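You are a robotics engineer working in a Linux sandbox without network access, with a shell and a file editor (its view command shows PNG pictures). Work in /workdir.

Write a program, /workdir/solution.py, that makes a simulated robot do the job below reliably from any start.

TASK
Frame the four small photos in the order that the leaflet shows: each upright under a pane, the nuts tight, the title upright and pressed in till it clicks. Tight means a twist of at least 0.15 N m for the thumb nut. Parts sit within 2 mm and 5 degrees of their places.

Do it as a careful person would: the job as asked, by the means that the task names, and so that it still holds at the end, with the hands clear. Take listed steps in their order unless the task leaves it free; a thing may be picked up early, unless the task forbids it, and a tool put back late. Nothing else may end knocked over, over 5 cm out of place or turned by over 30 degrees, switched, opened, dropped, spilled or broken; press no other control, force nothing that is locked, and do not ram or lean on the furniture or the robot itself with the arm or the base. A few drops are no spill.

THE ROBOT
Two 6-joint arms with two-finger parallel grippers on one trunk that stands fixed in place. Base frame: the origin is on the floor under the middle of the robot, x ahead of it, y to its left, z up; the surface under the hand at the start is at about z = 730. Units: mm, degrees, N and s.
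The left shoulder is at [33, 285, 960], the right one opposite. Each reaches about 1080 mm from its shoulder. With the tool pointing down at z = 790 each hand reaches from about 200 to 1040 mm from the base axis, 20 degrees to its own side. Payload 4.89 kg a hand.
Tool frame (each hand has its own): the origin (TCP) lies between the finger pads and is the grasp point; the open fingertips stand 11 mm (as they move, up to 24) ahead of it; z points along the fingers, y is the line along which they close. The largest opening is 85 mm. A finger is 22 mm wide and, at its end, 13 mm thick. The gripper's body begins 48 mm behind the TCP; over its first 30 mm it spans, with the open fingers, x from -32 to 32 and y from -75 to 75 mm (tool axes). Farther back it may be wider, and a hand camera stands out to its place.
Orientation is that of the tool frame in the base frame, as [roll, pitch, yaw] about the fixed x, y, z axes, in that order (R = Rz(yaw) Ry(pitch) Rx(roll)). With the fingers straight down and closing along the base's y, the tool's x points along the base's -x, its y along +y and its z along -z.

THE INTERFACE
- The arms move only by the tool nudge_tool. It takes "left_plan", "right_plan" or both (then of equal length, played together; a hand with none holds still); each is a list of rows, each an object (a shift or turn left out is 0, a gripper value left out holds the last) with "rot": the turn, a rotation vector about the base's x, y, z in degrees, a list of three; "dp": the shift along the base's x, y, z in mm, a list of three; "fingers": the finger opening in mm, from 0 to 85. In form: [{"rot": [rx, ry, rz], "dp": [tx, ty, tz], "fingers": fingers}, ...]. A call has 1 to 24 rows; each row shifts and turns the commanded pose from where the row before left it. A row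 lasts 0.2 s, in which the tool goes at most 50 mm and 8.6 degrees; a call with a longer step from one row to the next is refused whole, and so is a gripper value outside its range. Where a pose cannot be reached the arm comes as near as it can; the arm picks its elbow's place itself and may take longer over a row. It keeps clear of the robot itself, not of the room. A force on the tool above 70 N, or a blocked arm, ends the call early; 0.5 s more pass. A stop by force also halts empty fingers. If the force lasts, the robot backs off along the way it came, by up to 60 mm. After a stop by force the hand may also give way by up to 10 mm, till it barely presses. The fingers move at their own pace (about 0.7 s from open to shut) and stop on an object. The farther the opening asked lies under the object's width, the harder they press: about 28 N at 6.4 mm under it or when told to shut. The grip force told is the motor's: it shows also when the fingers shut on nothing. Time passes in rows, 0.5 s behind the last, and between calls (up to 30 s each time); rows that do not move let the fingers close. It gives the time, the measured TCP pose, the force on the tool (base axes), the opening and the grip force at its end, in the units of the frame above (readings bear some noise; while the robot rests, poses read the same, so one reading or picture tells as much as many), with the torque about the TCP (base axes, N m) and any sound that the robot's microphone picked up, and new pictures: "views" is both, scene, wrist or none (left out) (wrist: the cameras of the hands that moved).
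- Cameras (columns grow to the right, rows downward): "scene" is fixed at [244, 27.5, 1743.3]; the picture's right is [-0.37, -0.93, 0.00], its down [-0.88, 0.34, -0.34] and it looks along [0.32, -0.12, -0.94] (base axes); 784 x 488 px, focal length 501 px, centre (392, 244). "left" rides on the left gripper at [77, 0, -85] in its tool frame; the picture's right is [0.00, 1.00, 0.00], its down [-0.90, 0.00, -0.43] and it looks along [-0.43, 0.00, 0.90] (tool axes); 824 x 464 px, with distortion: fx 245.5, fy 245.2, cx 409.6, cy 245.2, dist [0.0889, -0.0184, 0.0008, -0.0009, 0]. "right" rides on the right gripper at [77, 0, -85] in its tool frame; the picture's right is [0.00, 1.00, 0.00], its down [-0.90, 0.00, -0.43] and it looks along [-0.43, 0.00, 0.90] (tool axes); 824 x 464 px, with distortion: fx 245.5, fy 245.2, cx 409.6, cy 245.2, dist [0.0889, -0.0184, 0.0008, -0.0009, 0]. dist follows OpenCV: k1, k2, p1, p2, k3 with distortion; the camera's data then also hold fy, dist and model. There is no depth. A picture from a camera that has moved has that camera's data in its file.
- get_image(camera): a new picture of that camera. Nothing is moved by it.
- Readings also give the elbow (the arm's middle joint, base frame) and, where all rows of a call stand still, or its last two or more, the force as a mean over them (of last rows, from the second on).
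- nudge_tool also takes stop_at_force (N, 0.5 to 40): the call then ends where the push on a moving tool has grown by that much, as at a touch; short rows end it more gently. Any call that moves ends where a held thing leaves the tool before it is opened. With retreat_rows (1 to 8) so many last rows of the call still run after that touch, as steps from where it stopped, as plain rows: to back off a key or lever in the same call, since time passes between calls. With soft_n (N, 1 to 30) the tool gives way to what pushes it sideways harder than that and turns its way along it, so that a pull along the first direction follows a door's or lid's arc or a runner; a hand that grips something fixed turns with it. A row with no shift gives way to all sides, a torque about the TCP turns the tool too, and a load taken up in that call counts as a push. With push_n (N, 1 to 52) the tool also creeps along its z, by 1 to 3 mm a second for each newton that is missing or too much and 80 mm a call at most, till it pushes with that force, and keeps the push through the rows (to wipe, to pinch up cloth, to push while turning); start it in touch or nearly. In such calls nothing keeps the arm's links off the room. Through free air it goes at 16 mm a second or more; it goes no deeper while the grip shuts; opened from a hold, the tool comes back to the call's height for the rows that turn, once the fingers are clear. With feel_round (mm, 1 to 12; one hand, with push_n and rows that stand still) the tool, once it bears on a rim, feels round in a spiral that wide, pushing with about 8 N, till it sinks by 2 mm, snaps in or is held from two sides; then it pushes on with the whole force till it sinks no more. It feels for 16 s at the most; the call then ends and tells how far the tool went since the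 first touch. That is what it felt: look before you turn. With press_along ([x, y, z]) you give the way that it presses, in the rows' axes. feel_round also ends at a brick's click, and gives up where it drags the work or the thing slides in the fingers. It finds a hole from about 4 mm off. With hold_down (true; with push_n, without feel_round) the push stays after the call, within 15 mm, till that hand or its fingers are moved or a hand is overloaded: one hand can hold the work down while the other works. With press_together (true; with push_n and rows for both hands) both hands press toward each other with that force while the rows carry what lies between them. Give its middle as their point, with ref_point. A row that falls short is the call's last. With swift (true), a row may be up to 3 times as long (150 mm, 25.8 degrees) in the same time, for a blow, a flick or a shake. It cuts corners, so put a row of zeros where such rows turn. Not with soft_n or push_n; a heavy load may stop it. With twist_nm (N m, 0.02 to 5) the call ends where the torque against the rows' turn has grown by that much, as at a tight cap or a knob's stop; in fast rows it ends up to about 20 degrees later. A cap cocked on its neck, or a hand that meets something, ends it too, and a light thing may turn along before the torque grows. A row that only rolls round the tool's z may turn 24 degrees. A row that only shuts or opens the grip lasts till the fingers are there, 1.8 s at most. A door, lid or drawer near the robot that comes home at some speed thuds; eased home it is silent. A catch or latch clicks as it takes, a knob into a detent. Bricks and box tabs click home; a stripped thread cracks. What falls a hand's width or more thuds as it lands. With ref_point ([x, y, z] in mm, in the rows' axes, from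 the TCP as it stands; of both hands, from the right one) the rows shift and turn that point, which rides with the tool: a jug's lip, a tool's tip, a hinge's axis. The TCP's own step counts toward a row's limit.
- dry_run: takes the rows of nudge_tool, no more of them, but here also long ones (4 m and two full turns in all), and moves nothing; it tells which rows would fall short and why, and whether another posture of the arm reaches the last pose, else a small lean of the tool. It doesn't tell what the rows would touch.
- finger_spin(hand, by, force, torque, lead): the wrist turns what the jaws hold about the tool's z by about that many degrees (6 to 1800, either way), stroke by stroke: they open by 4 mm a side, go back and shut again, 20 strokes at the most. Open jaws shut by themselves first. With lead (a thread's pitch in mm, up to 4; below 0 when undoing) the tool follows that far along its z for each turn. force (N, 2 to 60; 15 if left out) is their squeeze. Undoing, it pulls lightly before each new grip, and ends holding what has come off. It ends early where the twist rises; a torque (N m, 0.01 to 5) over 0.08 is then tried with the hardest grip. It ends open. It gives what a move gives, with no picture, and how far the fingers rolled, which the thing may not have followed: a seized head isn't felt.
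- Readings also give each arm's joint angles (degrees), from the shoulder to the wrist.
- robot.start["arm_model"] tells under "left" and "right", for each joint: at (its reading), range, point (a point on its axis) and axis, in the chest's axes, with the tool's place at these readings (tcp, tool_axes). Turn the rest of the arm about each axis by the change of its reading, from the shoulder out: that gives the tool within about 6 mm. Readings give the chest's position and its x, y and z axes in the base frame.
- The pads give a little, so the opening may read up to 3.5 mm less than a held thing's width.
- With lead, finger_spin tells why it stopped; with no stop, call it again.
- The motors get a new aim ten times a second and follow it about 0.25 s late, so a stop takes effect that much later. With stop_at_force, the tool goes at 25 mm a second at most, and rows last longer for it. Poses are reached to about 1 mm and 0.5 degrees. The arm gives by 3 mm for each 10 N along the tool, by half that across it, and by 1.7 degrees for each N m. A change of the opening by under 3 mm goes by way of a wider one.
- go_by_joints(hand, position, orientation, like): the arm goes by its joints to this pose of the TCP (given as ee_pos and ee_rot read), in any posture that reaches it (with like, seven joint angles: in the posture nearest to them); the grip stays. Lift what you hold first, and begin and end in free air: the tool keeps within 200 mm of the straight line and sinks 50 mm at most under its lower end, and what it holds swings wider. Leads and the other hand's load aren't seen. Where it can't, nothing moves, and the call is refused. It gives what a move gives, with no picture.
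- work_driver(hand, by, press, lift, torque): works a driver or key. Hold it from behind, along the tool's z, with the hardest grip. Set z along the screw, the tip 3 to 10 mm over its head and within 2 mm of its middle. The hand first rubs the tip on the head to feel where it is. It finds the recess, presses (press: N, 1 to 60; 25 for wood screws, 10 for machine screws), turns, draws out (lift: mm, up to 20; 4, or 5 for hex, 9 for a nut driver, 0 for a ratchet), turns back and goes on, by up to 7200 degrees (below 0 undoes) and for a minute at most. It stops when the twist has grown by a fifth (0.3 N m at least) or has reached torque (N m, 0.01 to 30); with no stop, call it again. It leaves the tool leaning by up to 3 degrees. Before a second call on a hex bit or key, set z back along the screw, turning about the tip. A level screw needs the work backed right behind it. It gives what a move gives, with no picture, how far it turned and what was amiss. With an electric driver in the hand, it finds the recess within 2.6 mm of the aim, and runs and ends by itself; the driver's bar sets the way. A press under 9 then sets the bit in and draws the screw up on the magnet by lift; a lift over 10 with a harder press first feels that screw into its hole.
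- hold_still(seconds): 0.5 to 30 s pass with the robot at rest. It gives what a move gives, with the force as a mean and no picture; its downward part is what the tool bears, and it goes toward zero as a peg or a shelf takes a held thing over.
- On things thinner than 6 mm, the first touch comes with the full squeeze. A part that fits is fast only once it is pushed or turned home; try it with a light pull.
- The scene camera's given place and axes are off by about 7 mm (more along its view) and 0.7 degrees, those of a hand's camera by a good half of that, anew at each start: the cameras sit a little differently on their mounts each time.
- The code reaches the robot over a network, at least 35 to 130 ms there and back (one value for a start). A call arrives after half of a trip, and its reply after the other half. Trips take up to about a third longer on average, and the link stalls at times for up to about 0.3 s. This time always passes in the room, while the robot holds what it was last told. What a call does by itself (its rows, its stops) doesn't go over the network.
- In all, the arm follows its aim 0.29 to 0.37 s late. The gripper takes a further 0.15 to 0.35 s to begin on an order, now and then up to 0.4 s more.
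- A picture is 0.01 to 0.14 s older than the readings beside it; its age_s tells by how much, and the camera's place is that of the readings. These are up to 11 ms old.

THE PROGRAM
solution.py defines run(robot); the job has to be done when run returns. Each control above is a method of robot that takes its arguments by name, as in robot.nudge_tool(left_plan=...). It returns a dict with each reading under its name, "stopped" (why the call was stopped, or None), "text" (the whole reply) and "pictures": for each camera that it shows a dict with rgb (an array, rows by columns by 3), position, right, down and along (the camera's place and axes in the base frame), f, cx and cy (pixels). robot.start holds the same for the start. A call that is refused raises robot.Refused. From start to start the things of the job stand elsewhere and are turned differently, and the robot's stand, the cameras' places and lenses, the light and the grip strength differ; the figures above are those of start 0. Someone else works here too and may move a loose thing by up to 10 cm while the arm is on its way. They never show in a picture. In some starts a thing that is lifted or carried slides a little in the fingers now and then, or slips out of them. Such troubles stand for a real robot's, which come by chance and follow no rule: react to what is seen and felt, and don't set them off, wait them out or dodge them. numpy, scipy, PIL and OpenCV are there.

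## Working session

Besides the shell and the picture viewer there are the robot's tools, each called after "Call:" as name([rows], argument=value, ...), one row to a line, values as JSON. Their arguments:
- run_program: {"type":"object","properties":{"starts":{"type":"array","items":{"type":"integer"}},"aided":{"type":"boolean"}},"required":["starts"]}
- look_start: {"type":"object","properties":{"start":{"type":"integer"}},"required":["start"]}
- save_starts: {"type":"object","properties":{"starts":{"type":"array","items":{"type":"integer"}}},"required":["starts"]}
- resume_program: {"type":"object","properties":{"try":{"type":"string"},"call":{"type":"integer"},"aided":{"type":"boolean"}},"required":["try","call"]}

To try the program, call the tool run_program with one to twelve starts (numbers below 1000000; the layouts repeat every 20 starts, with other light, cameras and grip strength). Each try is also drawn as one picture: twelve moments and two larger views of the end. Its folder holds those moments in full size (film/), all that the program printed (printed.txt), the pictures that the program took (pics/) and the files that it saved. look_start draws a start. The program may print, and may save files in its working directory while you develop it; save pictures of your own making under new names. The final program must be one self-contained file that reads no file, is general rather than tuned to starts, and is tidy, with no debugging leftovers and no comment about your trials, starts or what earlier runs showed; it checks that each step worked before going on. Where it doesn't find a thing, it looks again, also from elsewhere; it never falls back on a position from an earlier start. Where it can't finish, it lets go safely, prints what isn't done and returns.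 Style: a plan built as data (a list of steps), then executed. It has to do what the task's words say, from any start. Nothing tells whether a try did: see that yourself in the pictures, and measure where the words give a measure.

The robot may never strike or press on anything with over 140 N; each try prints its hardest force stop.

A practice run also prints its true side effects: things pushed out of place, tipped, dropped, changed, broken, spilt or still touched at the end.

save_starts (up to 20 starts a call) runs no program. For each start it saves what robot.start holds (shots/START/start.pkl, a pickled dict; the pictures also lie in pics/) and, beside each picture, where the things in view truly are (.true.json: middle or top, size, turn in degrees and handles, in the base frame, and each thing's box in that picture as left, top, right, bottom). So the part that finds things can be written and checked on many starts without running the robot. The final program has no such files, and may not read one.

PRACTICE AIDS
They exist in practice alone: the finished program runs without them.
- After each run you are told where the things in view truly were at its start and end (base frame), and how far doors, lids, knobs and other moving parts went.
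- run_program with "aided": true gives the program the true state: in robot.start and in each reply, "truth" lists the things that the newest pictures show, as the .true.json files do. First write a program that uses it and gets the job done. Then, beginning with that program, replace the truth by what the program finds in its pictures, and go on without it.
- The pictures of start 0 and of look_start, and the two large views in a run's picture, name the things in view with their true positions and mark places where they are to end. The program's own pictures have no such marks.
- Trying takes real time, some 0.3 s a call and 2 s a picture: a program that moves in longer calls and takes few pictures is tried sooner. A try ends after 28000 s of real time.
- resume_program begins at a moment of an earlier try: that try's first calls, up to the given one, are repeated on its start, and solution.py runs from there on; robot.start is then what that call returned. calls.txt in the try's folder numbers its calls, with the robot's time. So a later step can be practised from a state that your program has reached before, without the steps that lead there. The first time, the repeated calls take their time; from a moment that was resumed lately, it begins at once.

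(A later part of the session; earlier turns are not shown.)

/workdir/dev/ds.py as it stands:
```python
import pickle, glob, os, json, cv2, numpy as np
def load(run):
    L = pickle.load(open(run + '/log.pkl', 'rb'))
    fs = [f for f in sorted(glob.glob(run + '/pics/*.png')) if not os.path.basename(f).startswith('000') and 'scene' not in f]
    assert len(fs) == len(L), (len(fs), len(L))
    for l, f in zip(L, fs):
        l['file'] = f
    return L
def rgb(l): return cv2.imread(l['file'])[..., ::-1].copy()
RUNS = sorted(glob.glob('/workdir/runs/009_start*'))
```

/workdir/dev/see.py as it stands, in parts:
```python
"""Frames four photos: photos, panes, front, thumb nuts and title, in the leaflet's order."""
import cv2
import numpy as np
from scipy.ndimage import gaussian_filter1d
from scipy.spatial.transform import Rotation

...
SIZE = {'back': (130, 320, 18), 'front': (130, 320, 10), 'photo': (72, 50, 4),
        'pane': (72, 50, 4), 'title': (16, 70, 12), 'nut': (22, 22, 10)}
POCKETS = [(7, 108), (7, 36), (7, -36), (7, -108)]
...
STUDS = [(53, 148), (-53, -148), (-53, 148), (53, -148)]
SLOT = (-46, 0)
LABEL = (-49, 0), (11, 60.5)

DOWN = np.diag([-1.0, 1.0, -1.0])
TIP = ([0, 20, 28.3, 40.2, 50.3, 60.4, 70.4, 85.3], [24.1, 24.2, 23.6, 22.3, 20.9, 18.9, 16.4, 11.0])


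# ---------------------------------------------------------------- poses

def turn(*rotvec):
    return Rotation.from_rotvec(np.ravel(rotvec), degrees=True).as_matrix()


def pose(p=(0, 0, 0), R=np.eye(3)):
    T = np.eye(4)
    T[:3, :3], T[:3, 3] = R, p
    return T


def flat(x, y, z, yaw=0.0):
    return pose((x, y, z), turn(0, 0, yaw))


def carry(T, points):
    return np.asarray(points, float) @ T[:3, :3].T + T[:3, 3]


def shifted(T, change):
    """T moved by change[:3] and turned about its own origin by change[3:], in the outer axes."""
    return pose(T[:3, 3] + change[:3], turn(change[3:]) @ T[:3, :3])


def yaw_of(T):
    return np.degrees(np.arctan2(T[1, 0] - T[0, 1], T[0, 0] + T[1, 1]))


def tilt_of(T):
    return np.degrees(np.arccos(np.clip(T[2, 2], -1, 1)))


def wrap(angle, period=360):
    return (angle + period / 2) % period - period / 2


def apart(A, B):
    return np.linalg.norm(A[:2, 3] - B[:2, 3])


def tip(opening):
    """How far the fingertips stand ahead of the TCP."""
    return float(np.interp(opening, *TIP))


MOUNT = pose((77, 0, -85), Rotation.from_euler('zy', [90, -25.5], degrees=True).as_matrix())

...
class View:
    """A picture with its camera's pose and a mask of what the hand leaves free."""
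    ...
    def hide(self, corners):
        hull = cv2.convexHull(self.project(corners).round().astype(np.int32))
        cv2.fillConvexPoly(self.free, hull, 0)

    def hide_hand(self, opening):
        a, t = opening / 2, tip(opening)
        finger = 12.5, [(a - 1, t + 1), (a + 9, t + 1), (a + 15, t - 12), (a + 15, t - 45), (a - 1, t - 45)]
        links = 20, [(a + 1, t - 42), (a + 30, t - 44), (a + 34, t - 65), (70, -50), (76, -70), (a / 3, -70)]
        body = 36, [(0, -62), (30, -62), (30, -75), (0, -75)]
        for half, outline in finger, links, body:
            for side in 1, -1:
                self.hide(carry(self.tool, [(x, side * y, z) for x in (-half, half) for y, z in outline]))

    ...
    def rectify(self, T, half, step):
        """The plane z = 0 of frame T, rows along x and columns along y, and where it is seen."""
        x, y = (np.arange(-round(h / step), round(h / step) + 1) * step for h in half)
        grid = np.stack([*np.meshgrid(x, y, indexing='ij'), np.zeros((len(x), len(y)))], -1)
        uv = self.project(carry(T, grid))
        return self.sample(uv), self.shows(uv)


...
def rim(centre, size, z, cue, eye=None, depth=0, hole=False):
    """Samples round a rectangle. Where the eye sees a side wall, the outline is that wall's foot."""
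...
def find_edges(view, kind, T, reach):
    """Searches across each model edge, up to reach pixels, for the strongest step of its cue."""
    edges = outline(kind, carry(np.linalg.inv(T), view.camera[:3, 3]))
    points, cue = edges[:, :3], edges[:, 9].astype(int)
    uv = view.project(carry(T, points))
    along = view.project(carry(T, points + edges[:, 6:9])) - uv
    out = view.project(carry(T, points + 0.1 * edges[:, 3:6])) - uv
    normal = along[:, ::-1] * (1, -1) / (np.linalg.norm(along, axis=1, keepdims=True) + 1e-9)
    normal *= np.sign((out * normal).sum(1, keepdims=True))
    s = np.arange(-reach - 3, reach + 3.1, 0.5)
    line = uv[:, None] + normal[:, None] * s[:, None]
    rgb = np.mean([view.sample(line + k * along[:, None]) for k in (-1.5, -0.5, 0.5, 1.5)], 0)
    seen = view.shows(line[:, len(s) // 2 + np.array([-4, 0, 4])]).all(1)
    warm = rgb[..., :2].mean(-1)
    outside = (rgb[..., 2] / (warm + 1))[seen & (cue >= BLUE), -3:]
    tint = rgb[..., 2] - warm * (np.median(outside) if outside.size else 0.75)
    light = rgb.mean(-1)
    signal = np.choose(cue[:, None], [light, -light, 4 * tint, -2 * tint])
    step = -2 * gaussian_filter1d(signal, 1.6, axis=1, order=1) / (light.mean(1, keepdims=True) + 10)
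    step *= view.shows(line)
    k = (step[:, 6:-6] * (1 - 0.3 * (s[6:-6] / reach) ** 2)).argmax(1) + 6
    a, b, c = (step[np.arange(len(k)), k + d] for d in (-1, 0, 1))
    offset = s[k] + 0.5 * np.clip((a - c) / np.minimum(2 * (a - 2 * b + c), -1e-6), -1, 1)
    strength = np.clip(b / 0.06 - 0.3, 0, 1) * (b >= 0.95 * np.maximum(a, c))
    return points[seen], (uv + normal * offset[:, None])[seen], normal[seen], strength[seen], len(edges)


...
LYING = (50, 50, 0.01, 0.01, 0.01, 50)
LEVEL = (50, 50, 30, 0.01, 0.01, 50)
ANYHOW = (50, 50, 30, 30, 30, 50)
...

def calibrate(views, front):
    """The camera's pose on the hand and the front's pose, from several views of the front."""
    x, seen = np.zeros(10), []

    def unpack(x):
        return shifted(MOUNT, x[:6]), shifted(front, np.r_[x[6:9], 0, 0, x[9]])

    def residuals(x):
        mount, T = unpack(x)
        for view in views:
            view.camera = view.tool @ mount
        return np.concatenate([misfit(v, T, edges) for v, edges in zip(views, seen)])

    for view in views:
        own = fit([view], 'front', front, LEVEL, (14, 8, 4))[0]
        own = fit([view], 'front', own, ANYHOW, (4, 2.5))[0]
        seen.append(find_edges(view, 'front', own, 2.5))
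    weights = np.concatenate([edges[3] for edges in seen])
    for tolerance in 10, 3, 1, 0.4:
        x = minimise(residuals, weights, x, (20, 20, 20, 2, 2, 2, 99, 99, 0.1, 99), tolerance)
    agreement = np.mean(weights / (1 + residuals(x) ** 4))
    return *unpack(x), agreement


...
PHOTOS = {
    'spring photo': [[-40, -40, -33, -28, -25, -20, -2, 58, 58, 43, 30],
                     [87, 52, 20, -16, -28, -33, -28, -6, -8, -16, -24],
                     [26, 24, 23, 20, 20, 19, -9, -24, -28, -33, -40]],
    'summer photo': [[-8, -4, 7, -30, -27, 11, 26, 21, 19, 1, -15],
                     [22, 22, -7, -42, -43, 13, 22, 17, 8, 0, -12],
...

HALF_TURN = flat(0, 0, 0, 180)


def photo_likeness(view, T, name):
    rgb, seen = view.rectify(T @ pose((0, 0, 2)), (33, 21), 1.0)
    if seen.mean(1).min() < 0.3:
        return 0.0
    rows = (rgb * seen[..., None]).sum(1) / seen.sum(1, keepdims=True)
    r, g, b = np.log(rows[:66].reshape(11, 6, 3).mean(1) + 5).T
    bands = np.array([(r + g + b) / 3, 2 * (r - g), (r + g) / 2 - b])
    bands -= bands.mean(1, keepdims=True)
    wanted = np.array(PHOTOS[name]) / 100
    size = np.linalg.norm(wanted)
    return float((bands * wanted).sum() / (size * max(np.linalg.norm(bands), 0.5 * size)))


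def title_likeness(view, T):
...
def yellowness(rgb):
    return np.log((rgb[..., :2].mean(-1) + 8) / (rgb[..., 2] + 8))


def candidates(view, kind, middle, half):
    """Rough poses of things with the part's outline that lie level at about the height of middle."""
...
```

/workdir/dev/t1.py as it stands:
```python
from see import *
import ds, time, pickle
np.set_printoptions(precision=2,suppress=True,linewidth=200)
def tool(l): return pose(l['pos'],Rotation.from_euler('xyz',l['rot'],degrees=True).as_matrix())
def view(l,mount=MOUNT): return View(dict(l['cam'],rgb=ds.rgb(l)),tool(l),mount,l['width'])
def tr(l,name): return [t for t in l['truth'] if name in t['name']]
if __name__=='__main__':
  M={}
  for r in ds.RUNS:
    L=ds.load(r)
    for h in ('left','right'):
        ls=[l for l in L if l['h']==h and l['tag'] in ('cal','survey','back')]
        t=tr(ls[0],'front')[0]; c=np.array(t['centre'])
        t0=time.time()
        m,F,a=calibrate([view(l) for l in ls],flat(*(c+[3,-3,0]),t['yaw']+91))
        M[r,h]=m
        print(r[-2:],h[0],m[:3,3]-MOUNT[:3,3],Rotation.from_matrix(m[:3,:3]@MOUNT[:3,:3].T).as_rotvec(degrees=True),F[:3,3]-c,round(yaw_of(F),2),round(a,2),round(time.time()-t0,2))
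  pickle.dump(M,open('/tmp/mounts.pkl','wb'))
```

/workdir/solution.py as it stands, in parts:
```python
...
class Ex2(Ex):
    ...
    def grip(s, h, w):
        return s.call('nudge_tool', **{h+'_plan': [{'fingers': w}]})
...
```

View /tmp/a.png

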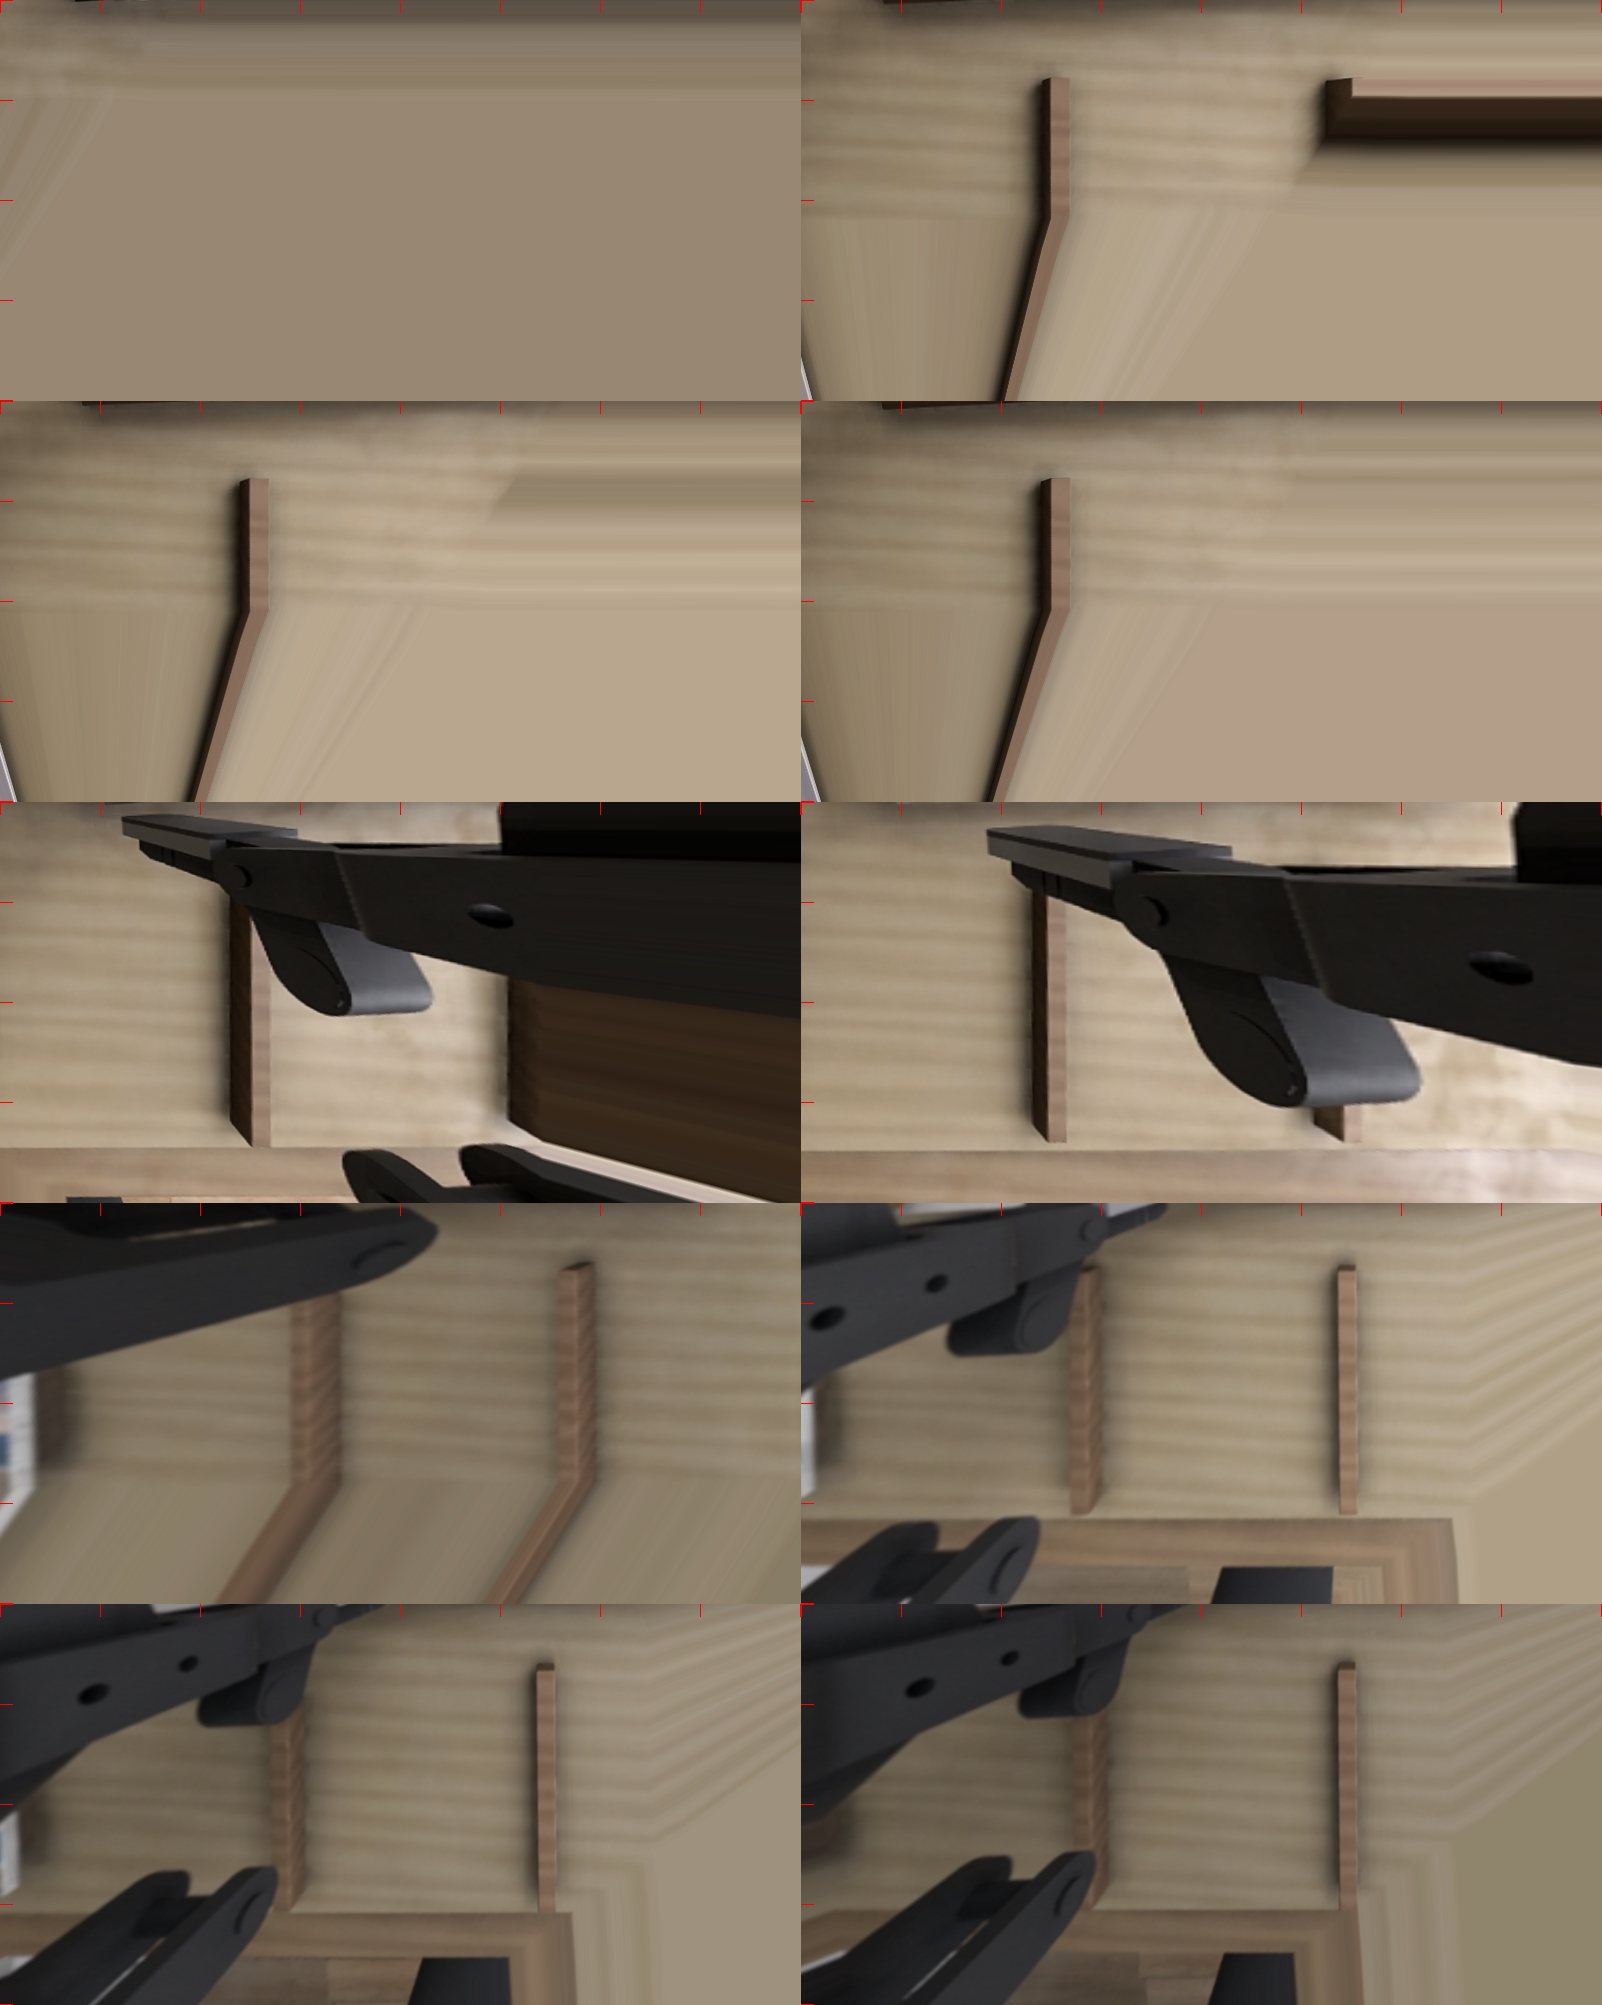

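```bash
cd /workdir/dev; python - <<'EOF'
s=open('see.py').read()
s=s.replace('''import cv2
import numpy as np
''','''import re
from collections import namedtuple

import cv2
import numpy as np
''')
s=s.replace('''def calibrate(views, front):
    """The camera's pose on the hand and the front's pose, from several views of the front."""
''','''def fit_nut(views, guess):
    """Fits a nut that may lie flat, lean on an edge or stand on its rim."""
    leans = [(0, 0)] + [(40, a) for a in range(0, 360, 45)] + [(90, a) for a in range(0, 180, 30)]
    starts = [pose(guess[:3, 3], turn(0, 0, way) @ turn(0, lean, 0)) for lean, way in leans]
    fits = [fit(views, 'nut', T, (8, 8, 5, 25, 25, 25), (7, 4, 2.5, 2)) for T in starts]
    T, agreement, in_sight = max(fits, key=lambda f: f[1])
    axis = T[:3, 2] * np.sign(T[2, 2])
    lean, way = np.degrees([np.arccos(min(axis[2], 1)), np.arctan2(axis[1], axis[0])])
    return pose(T[:3, 3], turn(0, 0, way) @ turn(0, lean, 0)), agreement, in_sight


def calibrate(views, front, height_doubt):
    """The camera's pose on the hand and the front's pose, from several views of the front."""
''')
s=s.replace("99, 99, 0.1, 99)","99, 99, height_doubt, 99)")
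s=s.replace('''LABEL = (-49, 0), (11, 60.5)
''','''LABEL = (-49, 0), (11, 60.5)

# The parts board, its middle as seen from the front that lies on it, and the rests that are fixed to it.
TRAY_SIZE = (350, 800)
TRAY_FROM_FRONT = (95, 0, -15)
BARS = [(-95, 72), (-95, -72)]
BAR_SIZE = (124, 10)
STANDS = [(x, y) for x in (0, -110) for y in (335, 240, -240, -335)]
STAND_SIZE = (52, 32)
''')
s=s.replace('''def apart(A, B):''','''def raised(T, height):
    return pose(T[:3, 3] + (0, 0, height), T[:3, :3])


def levelled(T):
    return flat(*T[:3, 3], yaw_of(T))


def apart(A, B):''')
s=s.replace("DOWN = np.diag([-1.0, 1.0, -1.0])\n","")
s=s.replace("np.linalg.inv(","inv(")
s=s.replace("import numpy as np\n","import numpy as np\nfrom numpy.linalg import inv, norm\n").replace("np.linalg.norm(","norm(")
s=s.replace('''MOUNT = pose(''','''# A hand's pose is that of its tool turned over, so that a hand with no tilt points straight down.
TURNED_OVER = pose(R=turn(0, 180, 0))
HALF_TURN = flat(0, 0, 0, 180)
MOUNT = pose(''')
s=s.replace("HALF_TURN = flat(0, 0, 0, 180)\n\n\ndef photo_likeness","\ndef photo_likeness")
s=s.replace('''    def hide_hand(self''','''    def hide_part(self, kind, T):
        half = np.array(SIZE[kind]) / 2 + 2
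        self.hide(carry(T, [half * (x, y, z) for x in (-1, 1) for y in (-1, 1) for z in (-1, 1)]))

    def hide_hand(self''')
open('see.py','w').write(s)
s=open('t1.py').read()
s=s.replace("t['yaw']+91))","t['yaw']+91),.1)").replace("import ds,","DOWN=np.diag([-1.,1,-1])\nimport ds,")
open('t1.py','w').write(s)
EOF
cat > act.py <<'EOF'


# ---------------------------------------------------------------- an arm

class Mishap(Exception):
    """A step went otherwise than planned and has to be taken again."""


class Arm:
    def __init__(self, robot, name):
        self.robot, self.name = robot, name
        self.side = 1 if name == 'left' else -1
        self.axis = np.array([60, 420 * self.side])
        self.mount = MOUNT
        self.part = self.held = None
        self.read(robot.start)
        self.take_aim()

    def read(self, reply):
        R = Rotation.from_euler('xyz', reply[self.name + '_ee_rot'], degrees=True).as_matrix()
        self.hand = pose(reply[self.name + '_ee_pos'], R) @ TURNED_OVER
        self.opening = reply[self.name + '_width']
        self.heard = str(reply.get('heard') or '')
        return reply.get('stopped')

    def take_aim(self):
        """The commanded pose is not told: it is tracked as aim, a running mean of the poses reached."""
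        self.aim, self.arrivals = self.hand.copy(), 1

    def nudge(self, rows, **options):
        return self.read(self.robot.nudge_tool(**{self.name + '_plan': rows}, **options))

    def look(self):
        picture = self.robot.get_image(camera=self.name)['pictures'][self.name]
        return View(picture, self.hand @ TURNED_OVER, self.mount, self.opening)

    def joints(self, hand):
        """The angles of the first and the last joint at a pose."""
        x, y = hand[:2, 3] - self.axis
        first = np.degrees(np.arctan2(-self.side * y, x) - np.arcsin(134 / max(np.hypot(x, y), 134)))
        return first, wrap(first + self.side * yaw_of(hand))

    def spare_reach(self, hand):
        wrist = carry(hand, (0, 0, 242))
        reach = np.hypot(100 + np.sqrt(max(817 ** 2 - (wrist[2] - 960) ** 2, 0)), 134)
        return reach - norm(wrist[:2] - self.axis)

    def reaches(self, hand):
        return self.spare_reach(raised(hand, 40)) > 3 and abs(self.joints(hand)[1]) < 168

    def nearest(self, hand):
        """The pose drawn in, if need be, to where the arm reaches it."""
        inward = self.axis - hand[:2, 3]
        pull = max(0, 5 - self.spare_reach(hand)) * inward / norm(inward)
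        first, last = self.joints(pose(hand[:3, 3] + (*pull, 0), hand[:3, :3]))
        return shifted(hand, np.r_[pull, 0, 0, 0, self.side * (np.clip(last, -170, 170) - last)])

    def rows_to(self, goal, pace):
        """Rows along a straight line that turn the way that keeps the last joint within its range."""
        ends = []
        for T in self.aim, goal:
            first, last = self.joints(T)
            lean = Rotation.from_matrix(T[:3, :3] @ turn(0, 0, -yaw_of(T))).as_rotvec(degrees=True)
            ends.append(np.r_[T[:3, 3], lean[:2], self.side * (last - first)])
        change = ends[1] - ends[0]
        count = int(max(norm(change[:3]) / pace, norm(change[3:]) / 8)) + 1
        turns = [turn(*v[3:5], 0) @ turn(0, 0, v[5]) for v in np.linspace(*ends, count + 1)]
        return [{'dp': (change[:3] / count).tolist(),
                 'rot': Rotation.from_matrix(b @ a.T).as_rotvec(degrees=True).tolist()}
                for a, b in zip(turns, turns[1:])]

    def move(self, goal, pace=40, guard=None, opening=None):
        """Goes straight to goal. With a guard it stops at a touch of that force, and tells whether it did."""
        rows = self.rows_to(goal, pace) + ([] if guard else [{'dp': [0, 0, 0]}])
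        if opening is not None:
            rows[0]['fingers'] = opening
        options = {'stop_at_force': guard} if guard else {}
        for first in range(0, len(rows), 24):
            stopped = self.nudge(rows[first:first + 24], **options)
            if stopped and guard and 'as was asked' in stopped:
                line = goal[:3, 3] - self.aim[:3, 3]
                gone = line * ((self.hand - self.aim)[:3, 3] @ line) / (line @ line)
                self.aim = pose(self.aim[:3, 3] + gone, goal[:3, :3])
                return True
            if stopped:
                self.take_aim()
                raise Mishap(stopped)
        miss = (self.hand - goal)[:3, 3]
        if norm(miss) > 8:
            self.take_aim()
            raise Mishap('the arm fell short')
        self.arrivals += 1
        self.aim = pose(goal[:3, 3] + miss * (0 if guard else max(1 / self.arrivals, 0.2)), goal[:3, :3])
        return False

    def settle(self, goal, yaw_slack):
        """Goes to goal and takes up the play in the wrist. Gives the aim that holds the hand there."""
        aim = goal
        for _ in range(5):
            self.move(aim)
            error = Rotation.from_matrix(goal[:3, :3] @ self.hand[:3, :3].T).as_rotvec(degrees=True)
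            if abs(error[2]) < yaw_slack and norm(error[:2]) < 0.7:
                break
            aim = shifted(aim, np.r_[0, 0, 0, error])
        return pose(goal[:3, 3], self.aim[:3, :3])

    def fingers(self, opening):
        self.nudge([{'fingers': opening}])

    def push(self, force, feel=None):
        """Presses down with a force, feeling round for the way in if asked to."""
        self.nudge([{'dp': [0, 0, 0]}] * 3, push_n=force, **({'feel_round': feel} if feel else {}))
        self.take_aim()

    def spin(self, degrees, torque):
        stopped = self.read(self.robot.finger_spin(hand=self.name, by=degrees, lead=THREAD_PITCH, torque=torque))
        self.take_aim()
        return stopped


# ---------------------------------------------------------------- the job

# How each kind is gripped: its width there, the openings to come and to let go with, the height of
# the fingertips over its underside, and the hand's place along its x and turn about its z.
Grip = namedtuple('Grip', 'width come leave tips x yaw')
GRIPS = {'photo': Grip(50, 61, 56, -1.5, 0, 0), 'pane': Grip(50, 61, 56, -0.5, 0, 0),
         'front': Grip(30, 44, 38, 2, 0, 0), 'back': Grip(21, 36, 30, 12, -14, 0),
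         'title': Grip(16, 32, 26, 7, 0, 90), 'nut': Grip(22, 33, 30, 2, 0, 0)}

THREAD_PITCH = 1.0
TIGHT = 0.15
TRIES = 10

Step = namedtuple('Step', 'action part base place')


class Part:
    def __init__(self, name):
        self.name = name
        self.kind = next(kind for kind in SIZE if kind in name)
        self.grip = GRIPS[self.kind]
        self.height = SIZE[self.kind][2]
        self.pose = None
        self.lost = True
        self.mounted = False
        self.false_leads = []

    def holds(self):
        """The poses in which a hand may grip the part, in the part's frame."""
        z = self.grip.tips + tip(self.grip.width) - self.height / 2
        turns = range(0, 360, 15 if self.kind == 'nut' else 180)
        return [flat(self.grip.x, 0, z, self.grip.yaw + a) for a in turns]

    def alike(self, T):
        """The poses that are as good as T."""
        return [T @ flat(0, 0, 0, a) for a in range(0, 360, {'nut': 15, 'pane': 180}.get(self.kind, 360))]


def box_distance(points, T, size):
    """How far each point lies outside a rectangle on the table; below zero inside it."""
    d = np.abs(carry(inv(levelled(T)), points)[:, :2]) - np.array(size[:2]) / 2
    return norm(np.maximum(d, 0), axis=1) + np.minimum(d.max(1), 0)


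def grid(xs, ys):
    return np.array([(x, y, 0) for x in xs for y in ys], float)


class Job:
    def __init__(self, robot, plan):
        self.plan = plan
        self.arms = [Arm(robot, 'left'), Arm(robot, 'right')]
        self.parts = {step.part: Part(step.part) for step in plan if step.part}
        self.front, self.back = self.parts['front'], self.parts['back']
        self.tray = flat(650, 0, 740)

    # ------------------------------------------------------------ getting about

    def clear_height(self, arm):
        """The hand's height at which its fingers and its load pass over the studs."""
        below = 25 if arm.part is None else max(25, arm.part.height / 2 - arm.held[2, 3])
        return self.tray[2, 3] + 46 + below

    def rise(self, arm, opening=None):
        lift = self.clear_height(arm) - arm.aim[2, 3]
        if lift > 3:
            arm.move(arm.nearest(raised(arm.aim, lift)), pace=20)
        if opening is not None and abs(arm.opening - opening) > 3:
            arm.fingers(opening)

    def park(self, arm):
        home = flat(450, 520 * arm.side, 1000)
        if apart(arm.aim, home) > 20:
            self.rise(arm)
            arm.move(arm.nearest(raised(arm.aim, max(0, 900 - arm.aim[2, 3]))))
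            arm.move(home)

    def travel(self, arm, hand, opening=None):
        """Takes the hand over everything to above a pose, with the other arm out of the way."""
        self.park(self.arms[arm is self.arms[0]])
        self.rise(arm)
        arm.move(arm.nearest(raised(hand, max(0, self.clear_height(arm) - hand[2, 3]))), opening=opening)

    def nearer_arm(self, T):
        return max(self.arms, key=lambda arm: arm.spare_reach(levelled(T)))

    def overlook(self, arm, x, y, yaw=0):
        """A wide view of the place x, y on the parts board."""
        self.travel(arm, self.tray @ flat(min(x + 20, 200), y, 240, yaw), opening=85)
        return arm.look()

    # ------------------------------------------------------------ finding things

    def sightings(self, views, part):
        """Where the pictures may show a part, the likeliest first."""
        found = []
        height = self.tray[2, 3] + part.height / 2 + (10 if part.kind in ('photo', 'pane', 'front') else 0)
        for view in views:
            middle = carry(view.tool, (0, 0, 0))
            for rough, score in candidates(view, part.kind, (*middle[:2], height), (230, 300)):
                T, quality = (rough, score) if part.kind == 'nut' else self.appraise(view, part, rough)
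                if quality > 0.5 and self.plausible(view, part, T):
                    found.append((quality, T))
        return [T for _, T in sorted(found, key=lambda f: -f[0])]

    def appraise(self, view, part, rough):
        """Fits a part to a rough pose, either way round, and rates the likeness from 0 to 1."""
        turns = [rough, rough @ HALF_TURN] if part.kind == 'back' else [rough]
        fits = [fit([view], part.kind, T, (20, 20, 3, 0.01, 0.01, 9)) for T in turns]
        T, agreement, in_sight = max(fits, key=lambda f: f[1])
        T, likeness = self.upright([view], part, T)
        if part.kind == 'title':
            likeness = 0.75 + 0.25 * likeness
        return T, agreement * min(1, in_sight / 0.7) * likeness

    def upright(self, views, part, T):
        """The pose turned to match the part's face, and how well the face matches."""
        if part.kind == 'pane':
            pictured = max(photo_likeness(views[-1], U, name) for name in PHOTOS for U in (T, T @ HALF_TURN))
            return T, float(pictured < 0.88)
        if part.kind == 'photo':
            rate = lambda U: 4 * max(photo_likeness(v, U, part.name) for v in views) - 3
        elif part.kind == 'title':
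            rate = lambda U: min(1, max(title_likeness(v, U) for v in views) / 0.75)
        else:
            return T, 1.0
        return max(((U, rate(U)) for U in (T, T @ HALF_TURN)), key=lambda f: f[1])

    def plausible(self, view, part, T):
        """Not a drawing on the leaflet, not a thing of another job, and not a part known already."""
        x, y, _ = carry(inv(self.tray), T[:3, 3])
        if part is not self.front and not (-260 < x < 330 and abs(y) < TRAY_SIZE[1] / 2 + 100):
            return False
        if part is not self.front and x > TRAY_SIZE[0] / 2 + 20:
            around = view.rectify(T, np.array(SIZE[part.kind][:2]) / 2 + 15, 2.0)[0]
            if np.median(yellowness(around)) < np.median(yellowness(view.rgb[:280:8, ::8])) - 0.15:
                return False
        for other in self.parts.values():
            if other is not part and not other.lost and other.kind not in ('front', 'back'):
                if box_distance(T[None, :3, 3], other.pose, SIZE[other.kind])[0] < 2:
                    if other.kind == part.kind or part.kind == 'nut' or other.mounted:
                        return False
        return sum(apart(T, lead) < 12 for lead in part.false_leads) < 2

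    def search(self, part):
        """Looks for a part round its last place, and then all over the table."""
        spots = [(x, y) for y in (0, 250, -250) for x in (-50, 190)]
        if part.pose is not None:
            x, y, _ = carry(inv(self.tray), part.pose[:3, 3])
            spots.sort(key=lambda s: np.hypot(s[0] - x, s[1] - y))
            spots = [(x, y), (x + 70, y), (x - 70, y)] + spots
        for yaw in 0, 40, -40:
            for x, y in spots:
                arm = self.nearer_arm(self.tray @ flat(x, y, 0))
                found = self.sightings([self.overlook(arm, x, y, yaw)], part)
                if found:
                    part.pose, part.lost = found[0], False
                    return
            part.false_leads.clear()
        raise Mishap(f'the {part.name} is nowhere to be seen')

    def inspect(self, arm, part, yaw):
        """Measures a part from close by, in two views. Tells whether it is there."""
        big = part.kind in ('front', 'back')
        above = flat(*part.pose[:3, 3], yaw)
        aside = np.sign(carry(inv(above), (*arm.axis, 0))[1])
        views = []
        for offset in [(15, 40 * aside, 130), (15, 0, 100)] if big else [(5, 50 * aside, 80), (0, 0, 55)]:
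            self.travel(arm, above @ pose(offset), opening=85)
            views.append(arm.look())
        if part.kind == 'nut':
            near = [T for T, score in candidates(views[1], 'nut', part.pose[:3, 3], (40, 40))
                    if score > 0.5 and apart(T, part.pose) < 16]
            T, agreement, in_sight = fit_nut(views, near[0] if near else part.pose)
        else:
            fits = [fit(views, part.kind, raised(part.pose, dz), LEVEL if big else ANYHOW, (12, 7, 4, 2.5))
                    for dz in (0, -8, 8)]
            T, agreement, in_sight = max(fits, key=lambda f: f[1])
        T, likeness = self.upright(views, part, T)
        if agreement < 0.65 or in_sight < 0.5 or likeness < 0.6:
            part.false_leads.append(part.pose)
            part.lost = True
            return False
        part.pose = self.grounded(views, part, T)
        return True

    def grounded(self, views, part, T):
        """A part that lies nearly level at the height of a known support is fitted as lying on it."""
        if tilt_of(T) > (10 if part.kind == 'nut' else 4):
            return T
        heights = self.tray[2, 3] + part.height / 2 + np.array([-9, 0, 10, 14, 18, 20, 28])
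        z = heights[np.argmin(abs(heights - T[2, 3]))]
        z = z if abs(z - T[2, 3]) < 3 else T[2, 3]
        return fit(views[-1:], part.kind, flat(*T[:2, 3], z, yaw_of(T)), LYING, (4, 2.5))[0]

    def locate(self, part, arm=None):
        for _ in range(6):
            if part.lost:
                self.search(part)
            if self.inspect(arm or self.nearer_arm(part.pose), part, 0):
                return
        raise Mishap(f'the {part.name} could not be made out')

    # ------------------------------------------------------------ the survey

    def learn_camera(self, arm):
        """Works out how the arm's camera sits on its hand, from views of the front."""
        s = arm.side
        F = flat(*self.front.pose[:3, 3])
        self.travel(arm, F @ flat(50, 230 * s, 225), opening=85)
        views = [arm.look()]
        for offset, yaw, lean in (((-20, 70 * s, 128), 0, (0, 0)), ((0, 0, 120), 70 * s, (0, 10)),
                                  ((5, -80 * s, 106), -20 * s, (15 * s, 15)), ((0, 0, 120), -110 * s, (0, 10))):
            self.travel(arm, F @ flat(*offset, yaw) @ pose(R=turn(*lean, 0)))
            views.append(arm.look())
        first = arm is self.arms[0]
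        arm.mount, self.front.pose, agreement = calibrate(views, self.front.pose, 99 if first else 0.1)
        if agreement < 0.8:
            arm.mount = MOUNT
            raise Mishap('the views of the front do not agree')
        if first:
            top = self.feel_height(arm, raised(self.front.pose, 5))
            arm.mount, self.front.pose, _ = calibrate(views, raised(self.front.pose, top - 5 - self.front.pose[2, 3]), 0.1)
            facing = self.front.pose if abs(yaw_of(self.front.pose)) < 90 else self.front.pose @ HALF_TURN
            self.tray = facing @ pose(TRAY_FROM_FRONT)
        return views[0]

    def feel_height(self, arm, T):
        """The height of the surface near T, felt with the shut fingertips."""
        hand = flat(*T[:2, 3], T[2, 3] + tip(0))
        self.travel(arm, hand, opening=0)
        arm.move(raised(hand, 8), pace=4, guard=3) or arm.move(raised(hand, -8), pace=0.8, guard=3)
        height = arm.hand[2, 3] - tip(0)
        self.rise(arm, 85)
        return height

    def survey(self, step):
        views = []
        for arm in self.arms:
            if self.front.lost:
                self.search(self.front)
            self.front.lost = True
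            views.append(self.learn_camera(arm))
            self.front.lost = False
            views.append(self.overlook(arm, 190, 250 * arm.side))
        for part in self.parts.values():
            if part.lost:
                for T in self.sightings(views, part)[:1]:
                    part.pose, part.lost = T, False

    # ------------------------------------------------------------ choosing grips and ways

    def obstacles(self, but):
        """Pose, size and top of everything that stands on the table."""
        level = self.tray[2, 3]
        found = [(self.tray, TRAY_SIZE, level)]
        found += [(self.tray @ flat(x, y, 0), BAR_SIZE, level + 10) for x, y in BARS]
        found += [(self.tray @ flat(x, y, 0), STAND_SIZE, level + 10) for x, y in STANDS]
        for part in self.parts.values():
            if part is not but and not part.lost and not part.mounted:
                top = part.pose[2, 3] + np.abs(part.pose[2, :3]) @ SIZE[part.kind] / 2
                found.append((part.pose, SIZE[part.kind], top + (10 if part is self.back and self.front.mounted else 0)))
        return found

    def clearance(self, points, above, but):
        """How far points keep from whatever reaches higher than the given height."""
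        return min([box_distance(points, T, size).min() for T, size, top in self.obstacles(but) if top > above] + [99])

    def grips(self, arm, part):
        """The hand poses in which an arm can take up a part, each with a cost."""
        T, leaning = levelled(part.pose), tilt_of(part.pose) > 4
        holds = [T @ hold for hold in part.holds()]
        if part.kind == 'nut' and leaning:
            T = flat(*T[:3, 3], np.degrees(np.arctan2(*part.pose[1::-1, 2])))
            out = 4 if tilt_of(part.pose) < 70 else 0
            holds = [T @ flat(out, 0, tip(22) - 4, a) for a in (0, 180)]
        elif part.kind == 'nut':
            holds = [flat(*T[:3, 3]) @ hold for hold in part.holds()]
        across = part.grip.come / 2 + np.array([0, 6, 12])
        fingers = grid((-11, 0, 11), np.r_[across, -across])
        for hand in holds:
            room = self.clearance(carry(hand, fingers), part.pose[2, 3] - part.height / 2 + 3, part)
            cost = 30 * max(0, 4 - room) + abs(yaw_of(hand)) / 10
            outward = (hand[:2, 3] - arm.axis) / norm(hand[:2, 3] - arm.axis)
            for lean in 0, 8, 16, 24:
                tips = carry(hand, (0, 0, -tip(part.grip.width)))
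                R = turn(lean * outward[1], -lean * outward[0], 0)
                leaned = pose(tips + R @ (hand[:3, 3] - tips) + (0, 0, lean / 8), R @ hand[:3, :3])
                if arm.reaches(leaned):
                    yield leaned, cost + 20 * lean
                    break

    def placing(self, arm, part, held, goal):
        """The best hand pose that brings a part held in this way to its goal, or None."""
        hands = [T @ inv(held) for T in part.alike(goal)]
        hands = [hand for hand in hands if tilt_of(hand) < 4.5 and arm.reaches(hand)]
        return min(hands, key=lambda hand: abs(yaw_of(hand)), default=None)

    def route(self, part, goal):
        """The cheapest arm and grip to take a part toward its goal, and the cost."""
        options = []
        for arm in self.arms:
            for hand, cost in self.grips(arm, part):
                there = self.placing(arm, part, inv(hand) @ part.pose, goal)
                if there is None:
                    cost += 100
                else:
                    cost += abs(yaw_of(there)) / 8 + max(0, 20 - arm.spare_reach(there)) / 4
                cost += apart(arm.aim, hand) / 100
                options.append((cost, arm, hand))
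        if not options:
            raise Mishap(f'the {part.name} lies out of reach')
        return min(options, key=lambda option: option[0])

    def resting_place(self, arm, part, goal):
        """Where to set a held part down so that either hand can take it up afresh."""
        if part is self.back:
            return flat(*(arm.hand @ arm.held)[:2, 3], self.tray[2, 3] + 9, yaw_of(arm.hand @ arm.held))
        if part is self.front:
            spots = [self.tray @ inv(pose(TRAY_FROM_FRONT)) @ flat(0, 0, 0, a) for a in (0, 180)]
        elif part.kind in ('photo', 'pane'):
            spots = [self.front.pose @ flat(7, y, 7, a) for y in (0, 72, -72) for a in (0, 180)]
        else:
            spots = [self.tray @ flat(x, y, part.height / 2, a)
                     for x in (-95, -60) for y in (0, 135, -135) for a in range(0, 360, 30)]
        options = []
        for spot in spots:
            hand = spot @ inv(arm.held)
            if tilt_of(hand) > 35:
                lean = Rotation.from_matrix(hand[:3, :3] @ turn(0, 0, -yaw_of(hand))).as_rotvec(degrees=True)
                spot = pose(spot[:3, 3], turn(lean * (35 / norm(lean) - 1)) @ spot[:3, :3])
                hand = spot @ inv(arm.held)
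            if arm.reaches(hand):
                room = self.clearance(spot[None, :3, 3], spot[2, 3] - part.height / 2 + 2, part)
                onward = any(other.reaches(levelled(spot) @ hold) and self.placing(other, part, inv(hold), goal) is not None
                             for other in self.arms for hold in part.holds()[::6 if part.kind == 'nut' else 1])
                options.append((10 * max(0, 50 - room) + 100 * (not onward) + abs(yaw_of(hand)) / 10
                                + apart(spot, goal) / 100, spot))
        return min(options, key=lambda option: option[0])[1]

    # ------------------------------------------------------------ taking up and setting down

    def holding(self, arm):
        return arm.part is not None and -5 < arm.opening - arm.part.grip.width < 4

    def check_hold(self, arm):
        if not self.holding(arm):
            raise Mishap(f'the {arm.part.name} is not in the fingers')

    def take(self, part, goal):
        """Takes a part up and lifts it. Gives the arm that holds it."""
        for _ in range(6):
            if part.lost:
                self.search(part)
            _, arm, hand = self.route(part, goal)
            if self.inspect(arm, part, yaw_of(hand)):
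                _, chosen, hand = self.route(part, goal)
                if chosen is arm:
                    break
        else:
            raise Mishap(f'the {part.name} could not be made out')
        self.travel(arm, hand)
        arm.fingers(part.grip.come)
        if arm.move(raised(hand, 10), pace=5, guard=6) or arm.move(hand, pace=2, guard=5):
            if arm.hand[2, 3] - hand[2, 3] > (5 if part.kind == 'nut' else 2.5):
                raise Mishap(f'the fingers met something beside the {part.name}')
            arm.move(raised(arm.aim, 1))
        elif part.kind == 'pane':
            for _ in range(4):
                if abs(arm.hand[2, 3] - hand[2, 3]) > 0.5:
                    arm.move(raised(hand, 1))
                    arm.move(hand)
        arm.fingers(part.grip.width - 10)
        held = inv(arm.hand) @ part.pose
        square = round(yaw_of(held) / 90) * 90
        pitch = np.degrees(np.arctan2(held[0, 2], held[2, 2]))
        arm.part, arm.held = part, pose((held[0, 3], 0, held[2, 3]), turn(0, pitch, 0) @ turn(0, 0, square))
        self.check_hold(arm)
        arm.move(raised(arm.aim, 6), pace=3)
        self.rise(arm)
        self.check_hold(arm)
        return arm

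    def check_seat(self, arm, view):
        """Measures how the held part sits in the fingers. Tells whether that is fit for mounting it."""
        part = arm.part
        freedom = (9, 9, 3, 2, 12, 3) if part.kind != 'nut' else (9, 9, 1, 12, 12, 12)
        free, agreement, _ = fit([view], part.kind, arm.hand @ arm.held, freedom, (10, 5, 2.5))
        if agreement < 0.55:
            return part.kind == 'pane'
        change = inv(arm.hand) @ free
        if tilt_of(inv(arm.held) @ change) > (9 if part.kind == 'nut' else 3.5) or norm((change - arm.held)[:3, 3]) > 3.5:
            arm.held = change
            return False
        change = inv(arm.hand) @ fit([view], part.kind, arm.hand @ arm.held, LYING, (5, 2.5))[0]
        if part is self.front:
            arm.held = change
        elif abs(change[0, 3] - arm.held[0, 3]) > 1:
            arm.held[0, 3] = change[0, 3]
        return True

    def let_go(self, arm):
        part = arm.part
        part.pose = arm.hand @ arm.held
        arm.fingers(part.grip.leave)
        arm.part = None
        self.rise(arm)

    def set_down(self, arm, spot):
        part = arm.part
        hand = spot @ inv(arm.held)
        self.swing(arm, hand)
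        self.check_hold(arm)
        lowest = np.abs(spot[2, :3]) @ SIZE[part.kind] / 2 - part.height / 2
        arm.move(raised(hand, lowest + 7), pace=5, guard=5) or arm.move(raised(hand, -4), pace=1, guard=3)
        self.let_go(arm)
        part.pose = flat(*part.pose[:2, 3], spot[2, 3], yaw_of(part.pose))

    def swing(self, arm, hand):
        """Carries the held part to above a hand pose; the long front is turned where it was taken up."""
        if arm.part is self.front and abs(wrap(yaw_of(hand) - yaw_of(arm.aim))) > 20:
            self.travel(arm, arm.aim)
            self.travel(arm, self.tray @ pose((-95, 0, 0)) @ pose(R=inv(self.tray)[:3, :3] @ hand[:3, :3]))
        self.travel(arm, hand)

    def recover(self, goal):
        """Empties the hands after a mishap."""
        for arm in self.arms:
            part = arm.part
            if self.holding(arm):
                try:
                    self.rise(arm)
                    self.set_down(arm, self.resting_place(arm, part, goal))
                except Mishap as mishap:
                    print(f'While setting the {part.name} down: {mishap}')
            if arm.part is not None:
                self.let_go(arm)
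                part.pose = flat(*part.pose[:2, 3], self.tray[2, 3] + part.height / 2, yaw_of(part.pose))
                part.lost = True
            self.rise(arm)

    def goal(self, step):
        return self.parts[step.base].pose @ pose(step.place)

    def fetch(self, step):
        """Brings a part to above its place, by way of a resting place where one grip will not do.
        Gives the arm and the hand pose in which the part would be home."""
        part, base = self.parts[step.part], self.parts[step.base]
        for _ in range(5):
            if base.lost:
                self.locate(base)
                self.bring_in_reach()
            self.choose(part, self.goal(step))
            arm = self.take(part, self.goal(step))
            hand = self.placing(arm, part, arm.held, self.goal(step))
            if hand is not None:
                self.swing(arm, hand @ pose((20 if part is self.front else 0, 0, 0)))
                self.check_hold(arm)
                view = arm.look()
                seated = self.check_seat(arm, view)
                view.hide_part(part.kind, arm.hand @ arm.held)
                T, agreement, _ = fit([view], base.kind, base.pose)
                if agreement > 0.6:
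                    base.pose = T
                else:
                    base.lost = True
                hand = self.placing(arm, part, arm.held, self.goal(step))
                if seated and not base.lost and hand is not None:
                    return arm, hand
            self.set_down(arm, self.resting_place(arm, part, self.goal(step)))
        raise Mishap(f'the {part.name} could not be brought to its place')

    def choose(self, part, goal):
        """Panes are alike and so are nuts: the name goes to the loose one that is handiest."""
        def cost(other):
            try:
                return 999 if other.lost else self.route(other, goal)[0]
            except Mishap:
                return 998

        if part.kind in ('pane', 'nut'):
            best = min((p for p in self.parts.values() if p.kind == part.kind and not p.mounted), key=cost)
            part.pose, part.lost, best.pose, best.lost = best.pose, best.lost, part.pose, part.lost

    def lower(self, arm, hand, entry, force, feel, slack):
        """Lowers the held part into its place, feeling for the way in if it stops on the rim."""
        aim = arm.settle(raised(hand, entry + 3), 0.15 if arm.part is self.front else 0.5)
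        arm.move(raised(aim, -entry - 5.5), pace=1, guard=force)
        self.check_hold(arm)
        if arm.hand[2, 3] - hand[2, 3] > slack:
            arm.push(force + 2, feel)
            self.check_hold(arm)
        if arm.hand[2, 3] - hand[2, 3] > slack:
            raise Mishap(f'the {arm.part.name} does not go in')

    def confirm(self, arm, step):
        """Looks whether a part that has been let go sits in its place."""
        part, base = self.parts[step.part], self.parts[step.base]
        self.travel(arm, raised(arm.aim, 30), opening=85)
        view = arm.look()
        if part is not self.front:
            T, agreement, _ = fit([view], base.kind, base.pose)
            base.pose = T if agreement > 0.6 else base.pose
        goal = self.goal(step)
        T, agreement, _ = fit([view], part.kind, goal, LYING, (5, 2.5))
        T, likeness = self.upright([view], part, T)
        turned = 0 if part.kind == 'nut' else abs(wrap(yaw_of(T) - yaw_of(goal)))
        if agreement < 0.55 or likeness < 0.5 or apart(T, goal) > 2 or turned > 3:
            raise Mishap(f'the {part.name} is not seen in its place')
        part.pose = T

    # ------------------------------------------------------------ the steps

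    def bring_in_reach(self, step=None):
        """Slides the back board, as little as will do, till one arm or the other reaches every stud."""
        back = self.back

        def spare(T):
            return min(max(arm.spare_reach(T @ flat(x, y, 80)) for arm in self.arms) for x, y in STUDS)

        if step is not None:
            self.locate(back)
        if self.front.mounted or spare(back.pose) > 4:
            return
        border = np.vstack([grid(np.linspace(-65, 65, 9), (-160, 160)), grid((-65, 65), np.linspace(-160, 160, 21))])
        moves = [(x, y, a) for x in range(-120, 1, 4) for y in range(-40, 41, 10) for a in range(-12, 13, 4)]
        for x, y, a in sorted(moves, key=lambda m: np.hypot(*m[:2]) + abs(m[2])):
            spot = shifted(back.pose, np.array([x, y, 0, 0, 0, a]))
            if spare(spot) > 7 and self.clearance(carry(spot, border), self.tray[2, 3] + 2, back) > 6:
                break
        else:
            raise Mishap('there is no room to bring the back board within reach')
        arm = self.take(back, spot)
        self.set_down(arm, spot)
        self.locate(back)
        if spare(back.pose) < 4:
            raise Mishap('the back board is still out of reach')

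    def lay_photo(self, step):
        arm, hand = self.fetch(step)
        self.lower(arm, hand, entry=8, force=5, feel=3, slack=2.5)
        self.let_go(arm)
        self.confirm(arm, step)

    def lay_pane(self, step):
        arm, hand = self.fetch(step)
        self.lower(arm, hand, entry=4, force=5, feel=3, slack=2)
        self.let_go(arm)

    def lay_front(self, step):
        arm, hand = self.fetch(step)
        self.lower(arm, hand, entry=19, force=7, feel=3, slack=1.5)
        self.let_go(arm)
        self.confirm(arm, step)

    def screw_nut(self, step):
        arm, hand = self.fetch(step)
        self.lower(arm, raised(hand, 5.7), entry=3.3, force=4, feel=2, slack=1.2)
        part = arm.part
        for _ in range(6):
            stopped = arm.spin(1800, 0.25)
            if stopped:
                break
        part.pose, arm.part = arm.hand @ arm.held, None
        sunk = arm.hand[2, 3] - hand[2, 3]
        self.travel(arm, flat(*arm.aim[:3, 3]))
        twist = re.search(r'([\d.]+) N m', stopped or '')
        if 'torque asked' not in (stopped or '') and not (twist and float(twist[1]) > 1.15 * TIGHT):
            raise Mishap(f'the {part.name} is not tight: {stopped}')
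        self.confirm(arm, step)

    def press_title(self, step):
        arm, hand = self.fetch(step)
        arm.move(raised(arm.settle(raised(hand, 8), 0.3), -8), pace=1, guard=3)
        clicked = bool(arm.heard)
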